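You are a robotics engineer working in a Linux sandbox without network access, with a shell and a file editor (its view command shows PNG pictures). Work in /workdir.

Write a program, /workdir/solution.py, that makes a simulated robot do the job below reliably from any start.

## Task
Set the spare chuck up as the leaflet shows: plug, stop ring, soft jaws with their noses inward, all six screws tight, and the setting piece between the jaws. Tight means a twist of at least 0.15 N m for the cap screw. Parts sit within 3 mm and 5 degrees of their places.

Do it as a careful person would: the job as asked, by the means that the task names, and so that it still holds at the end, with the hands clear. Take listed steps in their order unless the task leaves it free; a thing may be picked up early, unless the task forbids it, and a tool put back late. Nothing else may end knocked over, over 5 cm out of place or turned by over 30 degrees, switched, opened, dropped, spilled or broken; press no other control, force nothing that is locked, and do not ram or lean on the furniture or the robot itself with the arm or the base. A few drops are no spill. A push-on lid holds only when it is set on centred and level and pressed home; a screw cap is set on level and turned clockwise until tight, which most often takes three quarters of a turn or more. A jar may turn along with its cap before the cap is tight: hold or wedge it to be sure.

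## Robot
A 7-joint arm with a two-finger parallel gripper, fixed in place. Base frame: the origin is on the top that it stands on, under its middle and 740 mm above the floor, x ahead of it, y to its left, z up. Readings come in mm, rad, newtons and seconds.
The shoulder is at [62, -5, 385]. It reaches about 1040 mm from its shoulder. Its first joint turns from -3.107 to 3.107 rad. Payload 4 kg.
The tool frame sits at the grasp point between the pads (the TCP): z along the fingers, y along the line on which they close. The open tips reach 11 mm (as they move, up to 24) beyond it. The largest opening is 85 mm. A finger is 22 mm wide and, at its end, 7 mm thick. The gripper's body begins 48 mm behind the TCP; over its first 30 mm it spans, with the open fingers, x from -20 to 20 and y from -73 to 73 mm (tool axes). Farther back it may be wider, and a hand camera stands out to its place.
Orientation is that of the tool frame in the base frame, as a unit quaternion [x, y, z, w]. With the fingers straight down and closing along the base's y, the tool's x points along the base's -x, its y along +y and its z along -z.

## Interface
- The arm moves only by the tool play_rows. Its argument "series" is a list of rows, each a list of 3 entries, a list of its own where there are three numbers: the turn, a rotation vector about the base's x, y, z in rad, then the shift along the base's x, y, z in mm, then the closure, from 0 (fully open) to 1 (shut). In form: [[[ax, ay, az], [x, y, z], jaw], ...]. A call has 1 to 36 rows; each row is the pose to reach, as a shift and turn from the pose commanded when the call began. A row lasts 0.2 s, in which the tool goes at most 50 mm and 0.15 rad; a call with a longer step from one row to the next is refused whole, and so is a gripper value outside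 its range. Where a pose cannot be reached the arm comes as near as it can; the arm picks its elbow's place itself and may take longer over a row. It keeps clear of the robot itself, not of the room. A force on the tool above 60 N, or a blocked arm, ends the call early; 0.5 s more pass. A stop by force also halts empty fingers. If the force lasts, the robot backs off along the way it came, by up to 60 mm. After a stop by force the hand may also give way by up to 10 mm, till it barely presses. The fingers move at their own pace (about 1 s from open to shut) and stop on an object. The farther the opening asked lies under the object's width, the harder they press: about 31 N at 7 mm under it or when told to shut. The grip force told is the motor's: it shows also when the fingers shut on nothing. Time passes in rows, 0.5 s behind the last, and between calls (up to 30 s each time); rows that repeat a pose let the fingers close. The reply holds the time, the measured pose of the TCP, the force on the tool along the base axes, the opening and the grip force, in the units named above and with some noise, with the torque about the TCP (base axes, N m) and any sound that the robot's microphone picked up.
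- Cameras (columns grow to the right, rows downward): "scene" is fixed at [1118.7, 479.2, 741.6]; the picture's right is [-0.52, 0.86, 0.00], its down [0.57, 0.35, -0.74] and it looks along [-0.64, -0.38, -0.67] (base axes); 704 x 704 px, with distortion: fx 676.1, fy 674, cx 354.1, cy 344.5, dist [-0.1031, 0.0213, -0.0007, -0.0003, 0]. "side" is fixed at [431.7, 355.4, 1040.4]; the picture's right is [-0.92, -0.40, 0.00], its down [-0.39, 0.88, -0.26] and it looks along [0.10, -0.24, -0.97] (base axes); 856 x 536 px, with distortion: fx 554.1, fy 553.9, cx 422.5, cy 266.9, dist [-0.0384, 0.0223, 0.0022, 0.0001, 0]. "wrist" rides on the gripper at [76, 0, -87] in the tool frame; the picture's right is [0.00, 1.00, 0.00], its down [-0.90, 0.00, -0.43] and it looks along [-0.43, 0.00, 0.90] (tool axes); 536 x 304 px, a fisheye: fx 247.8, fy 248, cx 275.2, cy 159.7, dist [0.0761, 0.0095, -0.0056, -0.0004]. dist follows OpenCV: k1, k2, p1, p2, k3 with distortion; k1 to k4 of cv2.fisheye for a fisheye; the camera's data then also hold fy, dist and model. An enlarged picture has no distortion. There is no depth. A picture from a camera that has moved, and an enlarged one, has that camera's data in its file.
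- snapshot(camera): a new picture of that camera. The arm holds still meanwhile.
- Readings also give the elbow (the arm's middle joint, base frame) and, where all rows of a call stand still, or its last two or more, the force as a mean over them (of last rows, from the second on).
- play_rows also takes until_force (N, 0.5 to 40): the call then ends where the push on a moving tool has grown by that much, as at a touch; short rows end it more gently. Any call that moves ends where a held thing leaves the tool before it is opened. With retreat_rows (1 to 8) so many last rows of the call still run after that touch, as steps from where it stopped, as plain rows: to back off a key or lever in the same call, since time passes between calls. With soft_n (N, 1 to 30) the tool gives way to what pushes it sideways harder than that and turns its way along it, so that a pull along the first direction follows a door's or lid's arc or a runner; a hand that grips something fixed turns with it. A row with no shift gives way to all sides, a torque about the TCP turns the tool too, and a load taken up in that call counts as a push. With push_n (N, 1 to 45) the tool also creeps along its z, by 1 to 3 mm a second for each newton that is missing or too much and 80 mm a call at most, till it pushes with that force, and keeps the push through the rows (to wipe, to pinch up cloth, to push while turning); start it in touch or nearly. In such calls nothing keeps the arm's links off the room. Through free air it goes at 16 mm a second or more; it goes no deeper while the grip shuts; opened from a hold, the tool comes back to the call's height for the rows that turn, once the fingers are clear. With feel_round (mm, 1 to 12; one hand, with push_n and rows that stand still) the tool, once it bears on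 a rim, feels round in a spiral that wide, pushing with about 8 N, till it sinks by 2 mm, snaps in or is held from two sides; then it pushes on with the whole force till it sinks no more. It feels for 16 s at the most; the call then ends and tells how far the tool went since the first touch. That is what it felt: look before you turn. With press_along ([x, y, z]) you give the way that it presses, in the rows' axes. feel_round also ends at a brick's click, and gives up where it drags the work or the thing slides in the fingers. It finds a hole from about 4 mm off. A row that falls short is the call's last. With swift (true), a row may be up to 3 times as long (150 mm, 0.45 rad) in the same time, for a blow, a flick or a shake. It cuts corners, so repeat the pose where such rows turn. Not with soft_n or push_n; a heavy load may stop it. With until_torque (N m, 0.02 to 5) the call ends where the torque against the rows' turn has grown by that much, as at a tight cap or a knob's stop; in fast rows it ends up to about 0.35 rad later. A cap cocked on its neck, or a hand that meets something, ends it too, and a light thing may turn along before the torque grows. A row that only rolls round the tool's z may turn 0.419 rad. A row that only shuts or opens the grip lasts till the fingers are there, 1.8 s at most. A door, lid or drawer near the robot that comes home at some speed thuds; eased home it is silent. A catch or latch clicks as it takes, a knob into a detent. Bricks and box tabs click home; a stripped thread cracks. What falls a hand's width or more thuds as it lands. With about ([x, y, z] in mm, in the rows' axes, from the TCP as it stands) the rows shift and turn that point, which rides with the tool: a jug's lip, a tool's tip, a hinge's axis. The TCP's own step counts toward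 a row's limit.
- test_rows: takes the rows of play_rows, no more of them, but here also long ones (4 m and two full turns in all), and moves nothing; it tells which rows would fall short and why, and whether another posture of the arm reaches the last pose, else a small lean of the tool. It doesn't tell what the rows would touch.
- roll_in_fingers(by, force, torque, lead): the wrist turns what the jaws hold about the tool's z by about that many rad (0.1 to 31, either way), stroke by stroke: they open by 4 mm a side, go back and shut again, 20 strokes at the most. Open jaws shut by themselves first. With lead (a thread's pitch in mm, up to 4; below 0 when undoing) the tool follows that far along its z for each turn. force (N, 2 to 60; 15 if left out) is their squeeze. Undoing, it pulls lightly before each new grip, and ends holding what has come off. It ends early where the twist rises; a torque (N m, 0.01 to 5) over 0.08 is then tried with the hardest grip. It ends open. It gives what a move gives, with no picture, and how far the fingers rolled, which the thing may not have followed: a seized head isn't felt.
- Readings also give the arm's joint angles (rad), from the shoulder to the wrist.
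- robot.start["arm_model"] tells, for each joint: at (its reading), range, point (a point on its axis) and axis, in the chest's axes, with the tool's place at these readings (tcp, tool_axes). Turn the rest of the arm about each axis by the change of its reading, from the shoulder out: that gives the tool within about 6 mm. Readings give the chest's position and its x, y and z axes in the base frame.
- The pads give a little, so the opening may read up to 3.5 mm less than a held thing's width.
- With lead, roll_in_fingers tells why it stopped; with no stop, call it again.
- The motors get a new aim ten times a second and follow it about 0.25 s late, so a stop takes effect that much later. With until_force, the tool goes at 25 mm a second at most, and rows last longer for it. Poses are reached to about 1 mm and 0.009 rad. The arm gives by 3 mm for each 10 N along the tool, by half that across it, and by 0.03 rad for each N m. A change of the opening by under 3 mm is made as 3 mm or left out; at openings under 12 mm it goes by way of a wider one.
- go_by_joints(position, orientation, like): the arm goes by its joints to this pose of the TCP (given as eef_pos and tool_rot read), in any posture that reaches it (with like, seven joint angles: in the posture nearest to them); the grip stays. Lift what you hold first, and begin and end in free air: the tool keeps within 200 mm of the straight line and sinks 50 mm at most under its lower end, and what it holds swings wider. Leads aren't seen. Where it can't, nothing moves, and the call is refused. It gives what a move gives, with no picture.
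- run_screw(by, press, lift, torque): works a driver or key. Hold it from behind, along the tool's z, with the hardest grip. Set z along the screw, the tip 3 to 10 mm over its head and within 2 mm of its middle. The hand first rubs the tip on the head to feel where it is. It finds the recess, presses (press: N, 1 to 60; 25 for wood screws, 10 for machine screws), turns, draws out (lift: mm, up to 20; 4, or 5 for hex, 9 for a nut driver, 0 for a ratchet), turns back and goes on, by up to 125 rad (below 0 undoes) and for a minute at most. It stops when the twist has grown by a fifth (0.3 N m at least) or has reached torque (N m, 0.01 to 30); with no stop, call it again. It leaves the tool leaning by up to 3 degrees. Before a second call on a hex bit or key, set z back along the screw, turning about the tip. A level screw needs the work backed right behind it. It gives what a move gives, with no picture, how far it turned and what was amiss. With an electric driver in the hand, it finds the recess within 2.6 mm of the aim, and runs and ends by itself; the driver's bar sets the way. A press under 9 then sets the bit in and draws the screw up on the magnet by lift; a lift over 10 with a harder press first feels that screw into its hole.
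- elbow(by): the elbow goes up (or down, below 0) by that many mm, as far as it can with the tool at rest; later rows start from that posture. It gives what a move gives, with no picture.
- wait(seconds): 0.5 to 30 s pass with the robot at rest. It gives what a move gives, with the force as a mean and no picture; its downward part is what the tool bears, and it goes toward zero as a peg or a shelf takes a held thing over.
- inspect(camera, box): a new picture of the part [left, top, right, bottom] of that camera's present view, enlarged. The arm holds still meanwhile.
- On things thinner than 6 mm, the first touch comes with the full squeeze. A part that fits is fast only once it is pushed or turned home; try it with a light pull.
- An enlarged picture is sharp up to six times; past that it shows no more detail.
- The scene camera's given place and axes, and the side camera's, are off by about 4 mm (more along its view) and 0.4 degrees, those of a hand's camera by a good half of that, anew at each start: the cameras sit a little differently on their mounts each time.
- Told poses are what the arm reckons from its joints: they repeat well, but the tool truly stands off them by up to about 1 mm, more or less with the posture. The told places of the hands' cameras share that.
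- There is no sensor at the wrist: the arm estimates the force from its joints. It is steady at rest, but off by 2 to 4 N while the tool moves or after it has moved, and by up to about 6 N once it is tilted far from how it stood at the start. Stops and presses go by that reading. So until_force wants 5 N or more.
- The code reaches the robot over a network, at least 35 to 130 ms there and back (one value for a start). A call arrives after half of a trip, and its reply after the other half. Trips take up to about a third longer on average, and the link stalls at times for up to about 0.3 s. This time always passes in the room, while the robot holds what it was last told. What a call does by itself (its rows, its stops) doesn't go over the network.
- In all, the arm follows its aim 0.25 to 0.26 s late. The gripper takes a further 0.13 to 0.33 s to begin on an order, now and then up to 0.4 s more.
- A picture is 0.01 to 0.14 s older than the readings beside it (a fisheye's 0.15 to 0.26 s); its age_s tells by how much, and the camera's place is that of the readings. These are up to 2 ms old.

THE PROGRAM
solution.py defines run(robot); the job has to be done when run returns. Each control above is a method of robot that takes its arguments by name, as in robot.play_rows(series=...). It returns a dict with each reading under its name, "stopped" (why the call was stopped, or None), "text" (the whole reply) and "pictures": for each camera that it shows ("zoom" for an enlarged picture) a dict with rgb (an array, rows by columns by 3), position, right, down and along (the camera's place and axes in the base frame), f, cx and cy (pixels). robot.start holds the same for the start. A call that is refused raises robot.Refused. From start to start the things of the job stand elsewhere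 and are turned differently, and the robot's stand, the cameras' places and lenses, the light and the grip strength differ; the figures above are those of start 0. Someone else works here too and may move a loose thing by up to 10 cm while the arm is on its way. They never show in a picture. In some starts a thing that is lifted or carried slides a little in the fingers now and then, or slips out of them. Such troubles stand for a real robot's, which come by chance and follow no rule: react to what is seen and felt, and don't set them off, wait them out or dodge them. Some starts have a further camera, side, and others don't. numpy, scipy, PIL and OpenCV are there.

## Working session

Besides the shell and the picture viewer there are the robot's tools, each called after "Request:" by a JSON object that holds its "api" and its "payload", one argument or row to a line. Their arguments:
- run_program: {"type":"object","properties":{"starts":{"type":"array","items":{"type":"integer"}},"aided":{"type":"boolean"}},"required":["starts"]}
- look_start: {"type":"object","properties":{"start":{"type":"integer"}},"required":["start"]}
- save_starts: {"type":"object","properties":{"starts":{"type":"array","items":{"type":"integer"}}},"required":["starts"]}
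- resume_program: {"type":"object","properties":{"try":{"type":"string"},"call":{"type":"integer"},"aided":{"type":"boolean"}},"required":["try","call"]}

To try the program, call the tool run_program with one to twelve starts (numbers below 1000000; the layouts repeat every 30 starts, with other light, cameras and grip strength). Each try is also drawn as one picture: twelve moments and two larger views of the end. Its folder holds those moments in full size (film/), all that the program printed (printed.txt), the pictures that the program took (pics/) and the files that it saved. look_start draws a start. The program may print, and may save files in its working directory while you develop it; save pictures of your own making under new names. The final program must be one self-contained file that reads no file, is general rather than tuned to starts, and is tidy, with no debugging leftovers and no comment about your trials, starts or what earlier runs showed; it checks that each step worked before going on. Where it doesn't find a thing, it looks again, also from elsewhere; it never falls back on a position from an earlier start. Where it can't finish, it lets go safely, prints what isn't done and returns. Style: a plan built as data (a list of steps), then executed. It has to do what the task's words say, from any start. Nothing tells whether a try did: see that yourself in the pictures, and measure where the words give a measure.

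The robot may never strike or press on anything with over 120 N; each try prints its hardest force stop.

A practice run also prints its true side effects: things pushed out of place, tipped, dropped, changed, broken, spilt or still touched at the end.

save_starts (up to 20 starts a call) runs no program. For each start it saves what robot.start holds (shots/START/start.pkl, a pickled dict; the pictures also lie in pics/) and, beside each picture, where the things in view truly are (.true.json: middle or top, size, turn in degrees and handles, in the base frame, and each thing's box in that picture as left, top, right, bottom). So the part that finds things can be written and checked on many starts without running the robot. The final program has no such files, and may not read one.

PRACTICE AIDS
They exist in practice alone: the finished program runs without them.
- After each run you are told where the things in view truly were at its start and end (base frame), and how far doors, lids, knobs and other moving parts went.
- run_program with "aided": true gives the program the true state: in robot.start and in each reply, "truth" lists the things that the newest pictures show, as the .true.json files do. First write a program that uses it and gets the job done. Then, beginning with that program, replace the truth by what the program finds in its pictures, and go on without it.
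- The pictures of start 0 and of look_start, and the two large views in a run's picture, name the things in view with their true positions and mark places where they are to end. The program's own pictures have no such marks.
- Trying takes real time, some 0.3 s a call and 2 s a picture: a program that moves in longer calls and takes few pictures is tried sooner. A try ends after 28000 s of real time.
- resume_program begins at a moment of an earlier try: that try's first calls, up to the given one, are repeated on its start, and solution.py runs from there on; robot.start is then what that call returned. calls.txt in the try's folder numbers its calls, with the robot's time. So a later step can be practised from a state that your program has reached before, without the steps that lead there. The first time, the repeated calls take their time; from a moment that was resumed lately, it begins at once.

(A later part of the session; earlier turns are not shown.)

View /workdir/tmp/m.jpg

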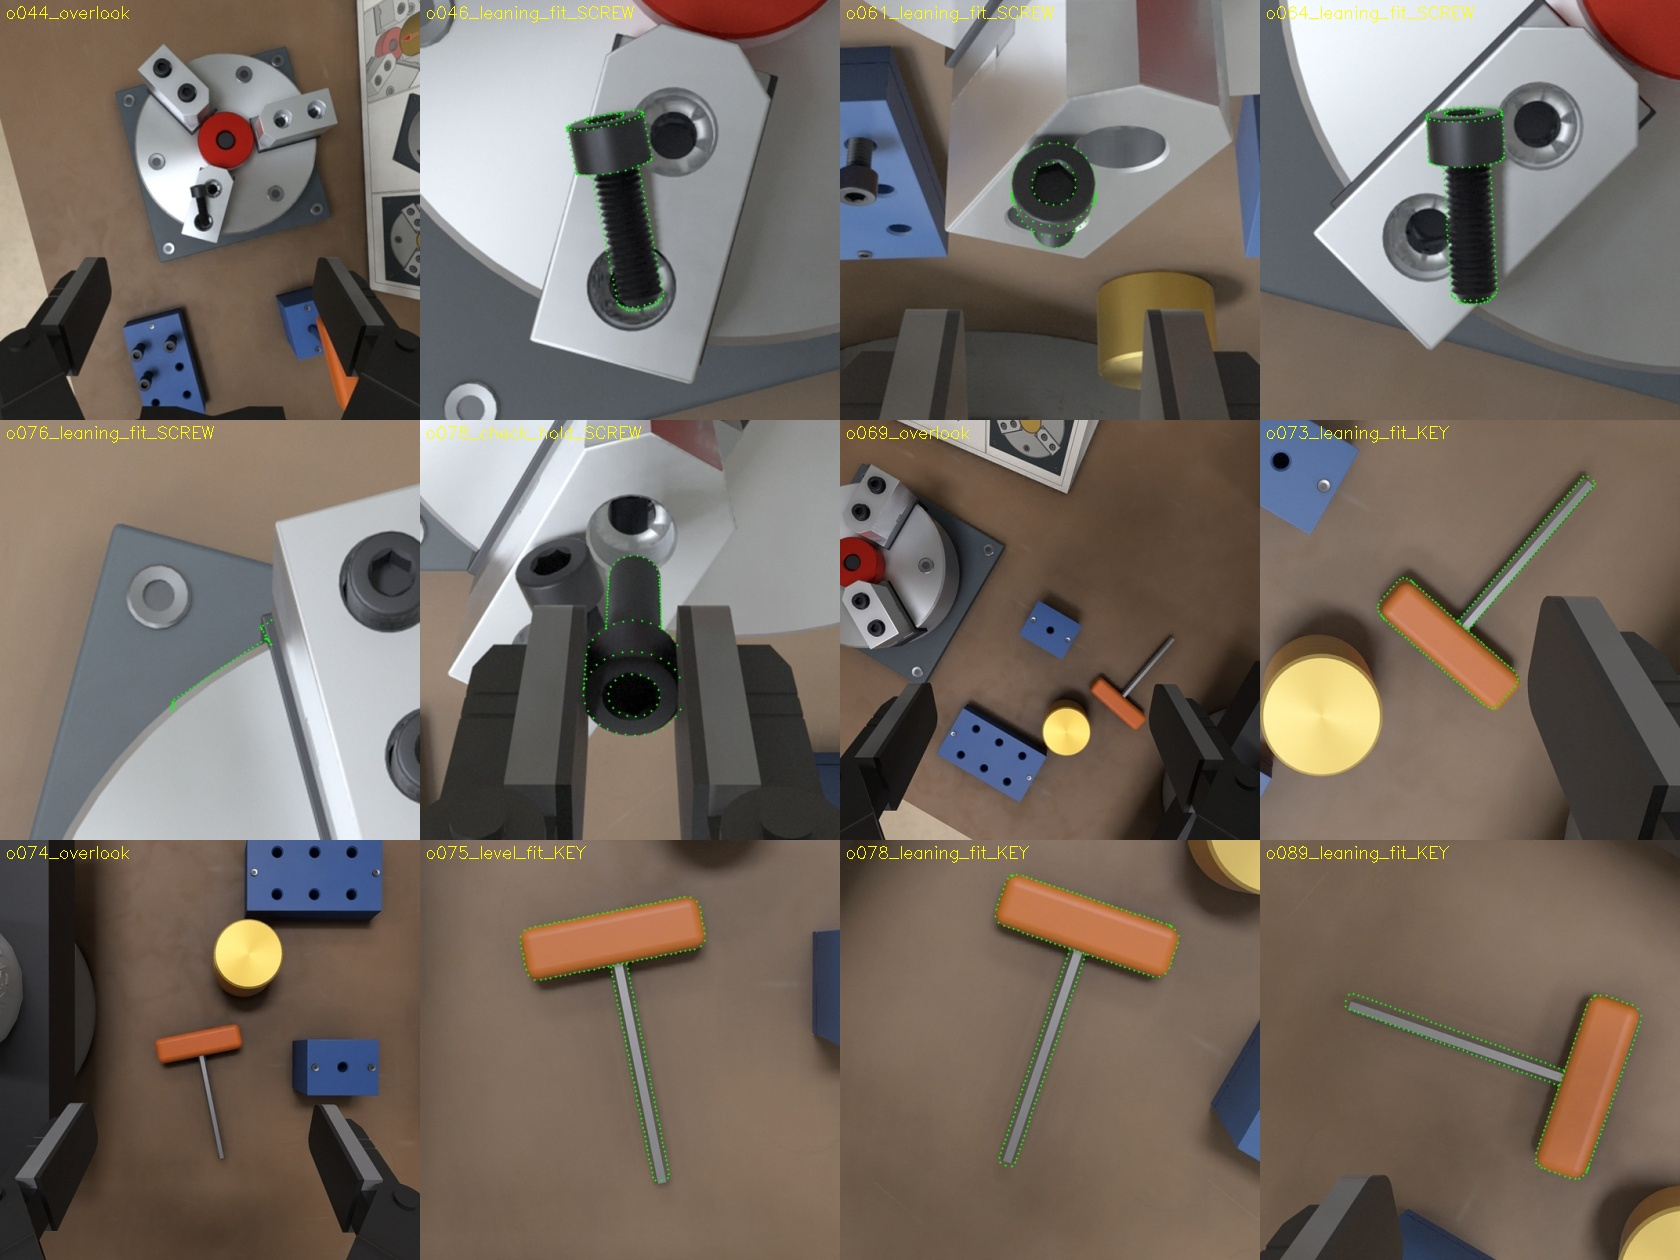

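```bash
cd /workdir/runs/034_start217; ls | grep -v '^o[0-9]\|^state'; grep -n "#1\(5[5-9]\|7[0-6]\) " log.txt | cut -c1-210; grep "confirm JAW" log.txt | cut -c1-170; cat /workdir/src/e_finding.py
```

```text
calls.txt
film
film.png
fits.pkl
log.txt
pics
printed.txt
solution.py
203:    #155 t293.5 go_b [270.7 202.1 100.6] yaw-135 tilt0 e[-0.  -0.5 -0.1] F[0.6, 0.6, 1.0] Mz0.07 w13.2 g23 q3,7[-0.  -0.1]  
204:    #156 t295.0 play3 [270.8 203.1 177.1] yaw-135 tilt0 e[0.1 0.5 0.4] F[-0.3, -0.2, 0.2] Mz0.05 w13.2 g23 q3,7[-0.  0.]  
205:    #157 t296.9 go_b [385.8 270.1 176.5] yaw-135 tilt0 e[-14.8  -7.5  -0.2] F[0.0, -1.5, 2.1] Mz0.06 w0.0 g18 q3,7[-0.   0.1] the held thing left the tool; the commanded pose is now the measured o 
206:    #158 t298.1 wait [384.9 270.1 176.5] yaw-135 tilt0 e[-0.9  0.   0. ] F[0.1, -1.3, 1.5] Mz0.09 w0.0 g18 q3,7[-0.   0.1]  
207:    #159 t299.5 play1 [384.9 270.1 176.5] yaw-135 tilt0 e[-0.9  0.   0. ] F[0.1, -1.4, 1.4] Mz0.08 w19.9 g0 q3,7[-0.   0.1]  
230:    #170 t329.9 go_b [421.3 310.1 170.4] yaw-139 tilt38 e[-0.2  0.3  0. ] F[2.8, -2.0, 0.9] Mz-0.22 w84.7 g0 q3,7[-0. -0.]  
231:    #171 t331.7 play1 [421.6 310.  170.5] yaw-139 tilt38 e[0.1 0.2 0.1] F[2.5, -2.1, 0.8] Mz-0.21 w22.1 g0 q3,7[-0. -0.]  
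236:    #173 t335.9 play9 [403.1 294.3 138.7] yaw-139 tilt38 e[-0.7 -0.3 -0. ] F[2.1, -1.7, 0.2] Mz-0.05 w22.1 g0 q3,7[-0. -0.]  
237:    #174 t337.3 play1 [403.3 294.6 139.1] yaw-139 tilt38 e[-0.5 -0.   0.4] F[2.0, -1.6, 0.2] Mz-0.06 w0.0 g17 q3,7[-0. -0.]  
238:    #175 t338.7 play1 [403.4 294.6 139. ] yaw-139 tilt38 e[-0.4 -0.   0.3] F[2.1, -1.8, 0.0] Mz-0.07 w22.1 g0 q3,7[-0. -0.]  
239:    #176 t339.7 play2 [424.5 312.3 174.3] yaw-139 tilt38 e[-0.1 -0.3 -0. ] F[0.7, -1.1, -0.7] Mz-0.01 w22.1 g0 q3,7[-0. -0.]  
  o030 confirm JAW q0.85 at [460.57 345.61  79.05] rv[ 0.5 -0.3 74.9] d[ 0.38 -0.19  0.06] dr[ 0.5  0.  -0.1] gap 0.4
  o033 confirm JAW q0.92 at [389.49 274.67  79.  ] rv[   1.2   -0.  -165.1] d[ 0.13 -0.   -0.02] dr[ 0.1 -0.8 -0.1] gap 0.3
  o036 confirm JAW q0.83 at [486.43 248.29  78.92] rv[ -0.8  -1.  -44.9] d[ 0.09 -0.07 -0.06] dr[-1.1 -0.6  0.1] gap 0.4


# ---------------------------------------------------------------- finding things

BENCH_TINT = np.array([0.24, -0.26])               # log(red / green), log(blue / green)
CASTS = np.array([0.13, 0.06, 0, -0.06, -0.12])[:, None] * (1, -1)
TINTS = {"bench": (0, 0), "steel": (-0.24, 0.27), "blue": (-0.66, 0.74), "red": (1.1, -0.1),
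         "orange": (0.43, -0.48), "brass": (-0.04, -0.53), "other": (-0.55, 0.1)}
COLOURS = [*TINTS, "black"]
SURE_FIT, FAIR_FIT = 0.65, 0.45                    # shares of a thing's edges that a close picture shows in their places

# A score over 1 comes from a close look. A thing that has `fallen` may lie in any way.
Sighting = namedtuple("Sighting", "stance pose score fallen", defaults=[False])


def bench_colour(tints, greens):
    """The tint and the brightness of the bench: of the large brownish areas it is the warmest, warmer than the floor."""
    for tint in BENCH_TINT + CASTS:
        for _ in range(4):
            near = np.linalg.norm(tints - tint, axis=2) < 0.07
            if near.mean() < 0.04:
                break
            tint = np.median(tints[near], axis=0)
        else:
            return tint, np.median(greens[near])
    return BENCH_TINT, np.log(95)


def colour_map(view):
    """Names each pixel's colour, judged against the bench's in the same picture."""
    light = np.log(cv2.GaussianBlur(view.rgb.astype(np.float32), (0, 0), 0.8) + 4)
    tints = light[..., [0, 2]] - light[..., 1:2]
    bench, brightness = bench_colour(tints[::4, ::4], light[::4, ::4, 1])
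    names = np.argmin([np.linalg.norm(tints - bench - tint, axis=2) for tint in TINTS.values()], axis=0)
    dark = np.isin(names, [COLOURS.index("steel"), COLOURS.index("other")]) & (light[..., 1] < brightness - 0.3)
    return np.where(dark, COLOURS.index("black"), names)


def share(view, points, colour):
    """Which part of the points, along their last but one axis, has that colour in the picture."""
    pixels = view.project(points)
    columns, rows = np.moveaxis(np.clip(pixels.round(), 0, view.size - 1).astype(int), -1, 0)
    shown = view.shows(pixels, 0)
    return ((view.colours[rows, columns] == COLOURS.index(colour)) & shown).sum(axis=-1) / np.maximum(shown.sum(axis=-1), 0.6 * shown.shape[-1])


def colour_score(view, stance, places, yaw):
    """How well the colours fit the thing standing on the bench at each of the places."""
    top, rim, ground = (places[:, None] + points @ rot(yaw * Z).T for points in (stance.top, stance.rim, stance.ground))
    return share(view, top, stance.colour) * (1 - share(view, rim, stance.colour)) * np.minimum(share(view, ground, "bench") / 0.3, 1)


def in_sight(view, points, screens):
    return view.shows(view.project(points)) & unhidden(points, view.eye, [*view.screens, *screens])


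def yaws(stance, step):
    span = 2 * np.pi / stance.turns
    count = max(1, round(span / step))
    return (np.arange(count) - count // 2) * span / count


def under_colour(view, colour, height, step, centre, reach):
    """Places on the bench, near the centre, over which that colour would lie if it were at that height."""
    pixels = np.argwhere(view.colours[::2, ::2] == COLOURS.index(colour))[:, ::-1] * 2.0
    places = np.unique((view.on_plane(pixels, height) / step).round(), axis=0) * (step, step, 0)
    return places[np.linalg.norm((places - centre)[:, :2], axis=1) < reach]


def colour_peaks(view, stance, centre, reach, screens):
    """Level poses at which the colours suggest the thing, the likeliest first."""
    step, height = stance.half.min() / 3, stance.top[:, 2].mean()
    places = under_colour(view, stance.colour, height, step, centre, reach)
    places = places[in_sight(view, places + height * Z, screens)]
    if not len(places):
        return []
    turns = yaws(stance, 15 * DEG)
    scores = np.array([colour_score(view, stance, places, yaw) for yaw in turns])
    best, peaks = scores.max(axis=0), []
    while len(peaks) < 8 and best.max() > 0.25:
        at = best.argmax()
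        peaks.append(level(*places[at], turns[scores[:, at].argmax()]))
        best[np.linalg.norm(places - places[at], axis=1) < 1.2 * stance.half.max()] = 0
    return peaks


def pin_down(view, stance, guess, reach, screens=(), turning=True):
    """The best fit of a resting thing's edges within some reach of a guessed level pose."""
    blur = max(0.8, reach / 6, 1.5 / view.scale(guess[:3, 3]))
    turns = yaws(stance, min(2 * blur / stance.half.max(), 0.2)) if turning else [0.0]
    guesses = best_guesses(view, stance.shape, [guess @ level(0, 0, 0, yaw) @ stance.rest for yaw in turns],
                           grid(X, Y, reach, blur / 1.5), blur, [*view.screens, *screens], keep=4)
    fit = best_fit(refine(view, stance.shape, start, screens=screens) for start in guesses)
    if stance is SCREW_IN_BLOCK and fit.quality < SURE_FIT:
        return best_fit([fit, refine(view, stance.shape, fit.pose, IN_A_HOLE, screens=screens)])
    return fit


def footing(stance, place):
    """The level pose under a resting thing."""
    frame = place @ inverse(stance.rest)
    return level(*frame[:3, 3], heading(frame[:3, 0]))


def sightings(view, stance, centre, reach, screens=()):
    """Where the picture shows things in this stance, the surest first."""
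    found = []
    for peak in colour_peaks(view, stance, centre, reach, screens):
        fit = pin_down(view, stance, peak, 0.6 * stance.half.min() + 3, screens)
        foot = footing(stance, fit.pose)
        score = fit.quality * colour_score(view, stance, foot[None, :3, 3], heading(foot[:3, 0]))[0]
        found.append(Sighting(stance, fit.pose, score))
    return sorted(found, key=lambda sighting: -sighting.score)


def find_leaflet(view, centre):
    """The leaflet's pose and how well its drawings and its lower edge fit there."""
    anchor = LEAFLET_SPOTS[0][1][0]
    places = under_colour(view, "brass", anchor[2], 4, centre, 600)
    best = Fit(None, 0.0)
    for yaw in np.arange(0, 360, 1.5) * DEG if len(places) else ():
        origins = places - rot(yaw * Z) @ (anchor * (1, 1, 0))
        scores = np.prod([(share(view, origins[:, None] + spots @ rot(yaw * Z).T, colour) + 0.2) / 1.2
                          for colour, spots in LEAFLET_SPOTS], axis=0)
        if scores.max() > best.quality:
            best = Fit(level(*origins[scores.argmax()], yaw), scores.max())
    return best


def fit_in_fingers(view, shape, expected, tool):
    """Fits a held thing, which may have slid and turned in the plane of the pads."""
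    across, closing, along = tool[:3, :3].T
    guesses = [turned(expected, degrees * DEG * closing, carry(tool, 15 * Z)) for degrees in np.arange(-16, 16.1, 2)]
    slides = grid(across, along, max(14, shape.radius / 3), 1.0)
    guesses = [expected, *best_guesses(view, shape, guesses, slides, 1.2, view.screens, keep=2)]

    def credibility(fit):
        slide = np.linalg.norm(carry(fit.pose, shape.middle) - carry(expected, shape.middle))
        return fit.quality - (0.25 * slide + 5 * gap(fit.pose, expected)[1]) / shape.radius

    fits = [refine(view, shape, guess, IN_THE_PADS, tool[:3, :3]) for guess in guesses]
    return max(fits, key=lambda fit: credibility(fit) + 0.06 * (fit is fits[0]))


def likeliest_slide(view, point, shift, depth_doubt):
    """Weighs the shift that one picture shows: its depth is in doubt, and a held thing mostly slides downward."""
    ray, likely = unit(point - view.eye), np.diag([0.5, 0.5, 4.0]) ** 2
    return likely @ np.linalg.solve(likely + 0.3 ** 2 * np.eye(3) + depth_doubt ** 2 * np.outer(ray, ray), shift)


def shank_shows(view, place, screens):
    """Whether something dark lies across the bright jaw round the head of a screw that should stand in it."""
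    points = carry(place, circle(30 * Z, 11, 36)[0])
    points = points[in_sight(view, points, [*SCREW.bodies(place), *screens])]
    if len(points) < 12:
        return False
    tones = np.sort(sample(view.tones, view.project(points)).mean(axis=-1).ravel())
    return tones[1] < 0.47 * np.median(tones)


def anchor(sighting):
    return carry(sighting.pose, sighting.stance.anchor)


def edge_peaks(view, stance, centre, reach, bodies):
    """Sightings of the thing on the bench or on top of a body, wherever its colour and its edges suggest it."""
    step, scale = np.clip(stance.half.min() / 4, 1.6, 3), view.scale(centre)
    rest = shifted(stance.rest, -carry(stance.rest, stance.anchor) * (1, 1, 0))
    places = centre * (1, 1, 0) + grid(X, Y, reach, step)
    places[:, 2] = terrain(places, bodies)
    anchors = places + carry(rest, stance.anchor)
    gaps = np.ones((1 + int(stance.half.min() * scale),) * 2, np.uint8)
    coloured = cv2.morphologyEx((view.colours == COLOURS.index(stance.colour)).astype(np.uint8), cv2.MORPH_CLOSE, gaps)
    likely = np.concatenate([sample(coloured, pixels) for pixels in np.array_split(view.project(anchors), 16)]) > 0
    likely &= places[:, 2] < stance.ceiling
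    places = places[likely][in_sight(view, anchors[likely], bodies)]
    field, found = view.edge_field(1.3 * step * scale), []
    tiles = (places / 50).round()
    for tile in np.unique(tiles, axis=0):
        own = places[(tiles == tile).all(axis=1)]
        guesses = [level(*own.mean(axis=0), yaw) @ rest for yaw in yaws(stance, 2.5 * step / stance.half.max())]
        scores = np.array([edge_scores(view, field, stance.shape, guess, own - own.mean(axis=0), most=90) for guess in guesses])
        turn, at = np.unravel_index(scores.argmax(), scores.shape)
        found.append(Sighting(stance, shifted(guesses[turn], own[at] - own.mean(axis=0)), scores.max()))
    return found


def attitudes(shape, step=15 * DEG):
    """Turns that cover all the ways in which the shape may lie."""
    angles = []
    for tip in np.arange(0, np.pi + 0.01, step):
        spins = np.linspace(0, 2 * np.pi, 1 if shape.round else max(1, round(2 * np.pi * np.sin(tip) / step)), endpoint=False)
        angles += [(yaw, tip, spin) for yaw in np.arange(0, 2 * np.pi - 0.01, step) for spin in spins]
    return Rotation.from_euler("ZYZ", angles).as_matrix()


def daylight(shape, place, bodies):
    """The gap under a thing in that pose; below zero where it would stick in the bench or in a body."""
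    points = carry(place, shape.points)
    return min(points[:, 2].min(), clearance(points, bodies), clearance(carry(place, [shape.middle]), bodies))


def level_fit(view, sighting, bodies):
    """The thing near the sighting, in whichever stance it fits best as it rests on a level top."""
    pixel, found = view.project(anchor(sighting)[None]), []
    supports = {round(footing(sighting.stance, sighting.pose)[2, 3]), round(float(terrain(anchor(sighting), bodies)))}
    for stance, support in itertools.product(stances_of(sighting.stance.name), supports):
        rest = shifted(stance.rest, -carry(stance.rest, stance.anchor) * (1, 1, 0))
        place = view.on_plane(pixel, support + carry(rest, stance.anchor)[2])[0]
        guesses = [level(*place[:2], support, yaw) @ rest for yaw in yaws(stance, 4 / stance.half.max())]
        fit = best_fit(refine(view, stance.shape, guess, screens=bodies)
                       for guess in best_guesses(view, stance.shape, guesses, grid(X, Y, 11, 1.3), 2.0, view.screens))
        rests = support < stance.ceiling and abs(daylight(stance.shape, fit.pose, bodies)) < 2
        found.append(Sighting(stance, fit.pose, fit.quality * rests))
    return max(found, key=lambda seen: seen.score)


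def resting_fit(view, shape, place, bodies, blur):
    """Fits a thing in any attitude, at the depth at which it touches what it lies on."""
    ray = unit(carry(place, shape.middle) - view.eye)
    for reaches in ((2 * blur, 2 * blur, blur), (2.0, 1.2), (0.7, 0.5)):
        fit = refine(view, shape, place, AT_ONE_DEPTH, rot(swing(Z, ray)), bodies, reaches)
        place = fit.pose
        for step in (16, 8, 4, 2, 1, 0.5, 0.25):
            place = shifted(place, np.sign(daylight(shape, place, bodies)) * step * ray)
    like_a_hole = shape is SCREW and abs(place[:3, 2] @ ray) > 0.94 and abs(place[2, 2]) > 0.65
    return Fit(place, fit.quality * (gap(place, fit.pose)[0] < 4 and not like_a_hole))


def leaning_fit(view, sighting, bodies, guesses):
    """The thing near the sighting, however it leans; its stance is the one that comes nearest."""
    shape = sighting.stance.shape
    fit = best_fit(resting_fit(view, shape, guess, bodies, 2.0) for guess in guesses)
    if fit.quality < SURE_FIT + 0.1:
        blur = 1 + shape.radius / 18
        guesses = [pose(anchor(sighting) - axes @ sighting.stance.anchor, axes) for axes in attitudes(shape)]
        guesses = best_guesses(view, shape, guesses, grid(*view.pose[:3, :2].T, 5 * blur, blur), blur, keep=10)
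        fit = best_fit([fit, *(resting_fit(view, shape, guess, bodies, blur) for guess in guesses)])

    def upright_share(stance):
        """The cosine of the lean from that stance."""
        up, own = fit.pose[2, :3], stance.rest[2, :3]
        return np.cos(np.arccos(up[2]) - np.arccos(own[2])) if shape.round else up @ own

    stance = max(stances_of(sighting.stance.name), key=upright_share)
    spin = heading(fit.pose[2, :3]) - heading(stance.rest[2, :3]) if shape.round else 0
    return Sighting(stance, fit.pose @ level(0, 0, 0, spin), fit.quality)


def identify(view, sighting, bodies):
    """How the thing near a sighting lies: flat on a level top, unless another way fits clearly better."""
    flat = level_fit(view, sighting, bodies)
    leaning = leaning_fit(view, sighting, bodies, [sighting.pose, flat.pose]) if flat.score < SURE_FIT + 0.1 else flat
    return leaning if leaning.score > flat.score + 0.1 else flat
```

```bash
cd /workdir; sed -n 40,155p src/c_vision.py; sed -n 130,251p src/d_arm.py
```

```text
    @property
    def eye(self):
        return self.pose[:3, 3]

    def project(self, points):
        local = (points - self.eye) @ self.pose[:3, :3]
        return local[..., :2] / np.maximum(local[..., 2:], 1.0) * self.focal + self.centre

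    def on_plane(self, pixels, height):
        rays = np.c_[(pixels - self.centre) / self.focal, np.ones(len(pixels))] @ self.pose[:3, :3].T
        return self.eye + rays * (height - self.eye[2]) / np.minimum(rays[:, 2:], -1e-3)

    def shows(self, pixels, margin=2):
        return ((pixels > margin) & (pixels < self.size - 1 - margin)).all(axis=-1)

    def scale(self, point):
        """Pixels to the mm at that point."""
        return self.focal[0] / max((point - self.eye) @ self.pose[:3, 2], 1.0)

    def normals(self, points, tangents):
        along = unit(self.project(points + 0.1 * tangents) - self.project(points))
        return along[..., ::-1] * (-1, 1)

    def edge_field(self, blur):
        """For each pixel a tensor that gives the strength, up to about 1, of an edge in any direction."""
        smooth = cv2.GaussianBlur(self.tones, (0, 0), max(0.5 * blur, 0.3))
        gx, gy = (cv2.Sobel(smooth, cv2.CV_32F, *order, scale=max(blur, 2.0) / 16) for order in ((1, 0), (0, 1)))
        tensor = np.dstack([(gx * gx).sum(axis=2), (gx * gy).sum(axis=2), (gy * gy).sum(axis=2)])
        return tensor / (tensor[..., :1] + tensor[..., 2:] + 12.0 ** 2)

    def nearest_edges(self, points, tangents, reach):
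        """Searches across each model edge; gives the pixel found, the normal, and whether an edge is there."""
        pixels, normals = self.project(points), self.normals(points, tangents)
        count = max(4, int(2 * reach * self.scale(points.mean(axis=0))))
        steps = 0.5 * np.arange(-count - 2, count + 3)
        across = pixels[:, None] + steps[:, None] * normals[:, None]
        along = (normals[:, ::-1] * (1, -1))[:, None]
        profile = sum(sample(self.tones, across + side * along) for side in (-1.5, 0, 1.5)) / 3
        slope = np.linalg.norm(profile[:, 2:] - profile[:, :-2], axis=2)
        before, peak, after, steps = slope[:, :-2], slope[:, 1:-1], slope[:, 2:], steps[2:-2]
        worth = np.where((peak >= before) & (peak > after), np.sqrt(peak), 0) * (1 - 0.6 * (steps / steps[-1]) ** 2)
        best = np.arange(len(points)), worth.argmax(axis=1)
        bend = np.minimum(before[best] - 2 * peak[best] + after[best], -1e-6)
        offset = steps[best[1]] + np.clip(0.25 * (before[best] - after[best]) / bend, -0.5, 0.5)
        found = (worth[best] > 0) & (peak[best] > 2.5) & self.shows(pixels)
        return pixels + offset[:, None] * normals, normals, found


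Fit = namedtuple("Fit", "pose quality")
ON_A_TOP = np.array([20, 20, 0.01, 0.0005, 0.0005, 0.5])
NEARLY_LEVEL = np.array([3, 3, 2, 0.03, 0.03, 0.05])
IN_A_HOLE = np.array([3, 3, 0.01, 0.1, 0.1, 0.01])
AT_ONE_DEPTH = np.array([20, 20, 0.01, 0.5, 0.5, 0.5])
IN_THE_PADS = np.array([3, 0.5, 3, 0.01, 0.1, 0.01])


def edge_scores(view, field, shape, guess, shifts, screens=(), most=160):
    """How well the shape's edges fall on those of the field, for each shift from the guessed pose."""
    points, tangents = shape.visible(guess, view.eye, screens)
    if len(points) < 8:
        return np.zeros(len(shifts))
    stride = 1 + len(points) // most
    points, tangents = carry(guess, points[::stride]), tangents[::stride] @ guess[:3, :3].T
    u, v = view.normals(points, tangents).T
    pixels = view.project(points + shifts[:, None])
    tensor = sample(field, pixels)
    across = tensor[..., 0] * u * u + 2 * tensor[..., 1] * u * v + tensor[..., 2] * v * v
    return ((1.5 * across - 0.5 * (tensor[..., 0] + tensor[..., 2])) * view.shows(pixels)).mean(axis=1)


def best_guesses(view, shape, guesses, shifts, blur, screens=(), keep=3):
    """Tries each guessed pose at each shift and gives those whose edges fall best on the picture's."""
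    field = view.edge_field(blur * view.scale(carry(guesses[0], shape.middle)))
    scores = np.array([edge_scores(view, field, shape, guess, shifts, screens) for guess in guesses])
    return [shifted(guesses[at], shifts[scores[at].argmax()]) for at in np.argsort(-scores.max(axis=1))[:keep]]


def grid(first, second, reach, step):
    """Shifts that cover a disc in the plane of two directions."""
    steps = step * np.arange(-int(reach / step), int(reach / step) + 1)
    return np.array([a * first + b * second for a in steps for b in steps if np.hypot(a, b) <= reach + 1e-6])


def softened(misses, scale):
    """Residuals in which stray edges count for little."""
    return np.sign(misses) * scale * np.sqrt(np.log1p((misses / scale) ** 2))


def refine(view, shape, guess, freedom=ON_A_TOP, axes=np.eye(3), screens=(), reaches=(2.0, 1.2, 0.7, 0.5)):
    """Fits the shape's edges to the picture. Freedom: how far it may shift along and turn about the axes."""
    pivot = carry(guess, shape.middle)
    scale = view.scale(pivot)
    grain = max(1.0, 3.0 / scale)
    change, quality = np.zeros(6), 0.0

    def moved(by):
        return shifted(turned(guess, axes @ by[3:], pivot), axes @ by[:3])

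    def misses(by):
        return ((view.project(carry(moved(by), points[found])) - pixels[found]) * normals[found]).sum(axis=1) / scale

    for reach in reaches:
        place = moved(change)
        points, tangents = shape.visible(place, view.eye, [*view.screens, *screens])
        if len(points) < 20:
            return Fit(place, 0.0)
        pixels, normals, found = view.nearest_edges(carry(place, points), tangents @ place[:3, :3].T, reach * grain)
        change = least_squares(lambda by: np.append(softened(misses(by), 0.25 * reach * grain), 0.4 * by / freedom), change,
                               x_scale=[1, 1, 1, 0.03, 0.03, 0.03], max_nfev=8).x
        quality = (np.abs(misses(change)) < 0.25 * grain).sum() / len(points)
    return Fit(moved(change), quality)


def best_fit(fits):
    return max(fits, key=lambda fit: fit.quality)
        self.settled = False

    def call(self, control, aim, **arguments):
        """Runs a control; the aim is the pose that it leaves commanded. Gives the reason if it was stopped."""
        try:
            self.take(getattr(self.robot, control)(**arguments))
        except self.robot.Refused as refusal:
            raise Trouble(f"the robot refused {control}: {refusal}") from None
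        self.aim = self.tool if self.reading["stopped"] else aim
        return self.reading["stopped"]

    def play(self, poses, rests=0, **options):
        """Goes through the poses, one to a row, and stays at the last one for some more rows."""
        poses = poses + poses[-1:] * rests
        for first in range(0, len(poses), 36):
            part, rows, turn = poses[first:first + 36], [], np.zeros(3)
            for frame in part:
                short = rotvec(frame[:3, :3] @ self.aim[:3, :3].T)
                turn = min(short, short - 2 * np.pi * unit(short), key=lambda way: np.linalg.norm(way - turn))
                rows.append([turn.tolist(), (frame[:3, 3] - self.aim[:3, 3]).tolist(), self.closure])
            stopped = self.call("play_rows", part[-1], series=rows, **options)
            if stopped:
                return stopped
        self.settled = rests > 0
        return None

    def move(self, *goals, speed=150, **options):
        """Goes straight from each pose to the next."""
        poses = []
        for start, goal in zip((self.aim, *goals), goals):
            distance, angle = gap(start, goal)
            count = int(np.ceil(max(distance / (0.2 * speed), angle / 0.1, 1)))
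            poses += [between(start, goal, row / count) for row in range(1, count + 1)]
        return self.play(poses, **options)

    def feel_to(self, *goals, force=8, speed=25):
        """Goes slowly, up to a touch on the last stretch; tells whether there was one."""
        start, goal = (self.aim, *goals)[-2:]
        stopped = self.move(*goals, speed=speed, until_force=force)
        if stopped:
            way = goal[:3, 3] - start[:3, 3]
            on_line = between(start, goal, (self.tool[:3, 3] - start[:3, 3]) @ way / (way @ way))
            if gap(on_line, self.tool)[0] < 1.5:
                self.aim = on_line
        return bool(stopped)

    def swing_to(self, goal, joints, halvings=2):
        """Goes by the joints, and in shorter stretches where the robot refuses the whole."""
        quaternion = Rotation.from_matrix(goal[:3, :3]).as_quat()
        try:
            return self.call("go_by_joints", goal, position=goal[:3, 3].tolist(), orientation=quaternion.tolist(), like=joints.tolist())
        except Trouble:
            if not halvings:
                raise
        middle = (self.joints + joints) / 2
        return self.swing_to(self.linkage.forward(middle), middle, halvings - 1) or self.swing_to(goal, joints, halvings - 1)

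    def grip(self, opening):
        self.closure = float(np.clip(1 - opening / 85, 0, 1))
        self.call("play_rows", self.aim, series=[[[0, 0, 0], [0, 0, 0], self.closure]])
        self.settled = True

    def rest(self):
        self.call("wait", self.aim, seconds=0.5)
        self.settled = True

    def view(self, picture, camera):
        """The picture with the best known pose of its camera."""
        view = View(picture)
        if camera == "wrist":
            view.tool = self.tool = pose(self.tool[:3, 3], view.pose[:3, :3] @ self.told_mount[:3, :3].T)
            view.pose, view.screens = self.tool @ self.mount, hand_screens(self.opening, self.tool)
        else:
            view.pose = shifted(view.pose, self.corrections[camera])
        return view

    def renew_pictures(self):
        for camera in self.corrections:
            self.cameras[camera] = self.robot.snapshot(camera=camera)["pictures"][camera]

    def look(self, point, radius, camera="wrist"):
        """An enlarged picture of a ball round the point, or of the nearest place that the camera sees."""
        picture = self.cameras[camera]
        if not self.settled:
            self.rest()
        frame = self.tool @ self.mount if camera == "wrist" else shifted(camera_pose(picture), self.corrections[camera])
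        local, size = carry(inverse(frame), point), np.array(picture["rgb"].shape[1::-1])
        pixel = np.clip(raw_pixels(picture, local)[0], 0, size)
        half = max(picture["f"] * np.arctan2(radius, np.linalg.norm(local)), 30)
        edges = *np.maximum(pixel - half, 0), *np.minimum(pixel + half, size)
        return self.view(self.robot.inspect(camera=camera, box=[int(edge) for edge in edges])["pictures"]["zoom"], camera)


def calibrate(views, places, mount):
    """Fits the chuck's pose and the true place of the hand's camera to pictures from several sides.

    `places` are the poses in which each picture by itself shows the chuck.
    """
    freedom = np.array([20, 20, 0.02, 0.004, 0.004, 0.5, 3, 3, 3, 0.006, 0.006, 0.006])
    change, first = np.zeros(12), places[0]

    def apply(by):
        true_mount = mount @ pose(by[6:9], rot(by[9:]))
        for view in views:
            view.pose = view.tool @ true_mount
        return shifted(turned(first, by[3:6], carry(first, FACE * Z)), by[:3]), true_mount

    def misses(by):
        chuck = apply(by)[0]
        return np.concatenate([((view.project(carry(chuck, points[found])) - pixels[found]) * normals[found]).sum(axis=1)
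                               / view.scale(carry(chuck, FACE * Z)) for view, points, pixels, normals, found in matches])

    for reach, softness in ((2.5, 3.0), (2.0, 0.5), (1.2, 0.3), (0.8, 0.2), (0.8, 0.2)):
        matches = []
        for view, place in zip(views, places):
            points, tangents = CHUCK.visible(place, view.eye)
            matches.append((view, points, *view.nearest_edges(carry(place, points), tangents @ place[:3, :3].T, reach)))
        change = least_squares(lambda by: np.append(softened(misses(by), softness), 0.4 * by / freedom), change,
                               x_scale=[1, 1, 1, 0.01, 0.01, 0.01] * 2, max_nfev=15).x
        places = [apply(change)[0]] * len(views)
    quality = (np.abs(misses(change)) < 0.4).sum() / sum(len(match[1]) for match in matches)
    return (*apply(change), quality)
```

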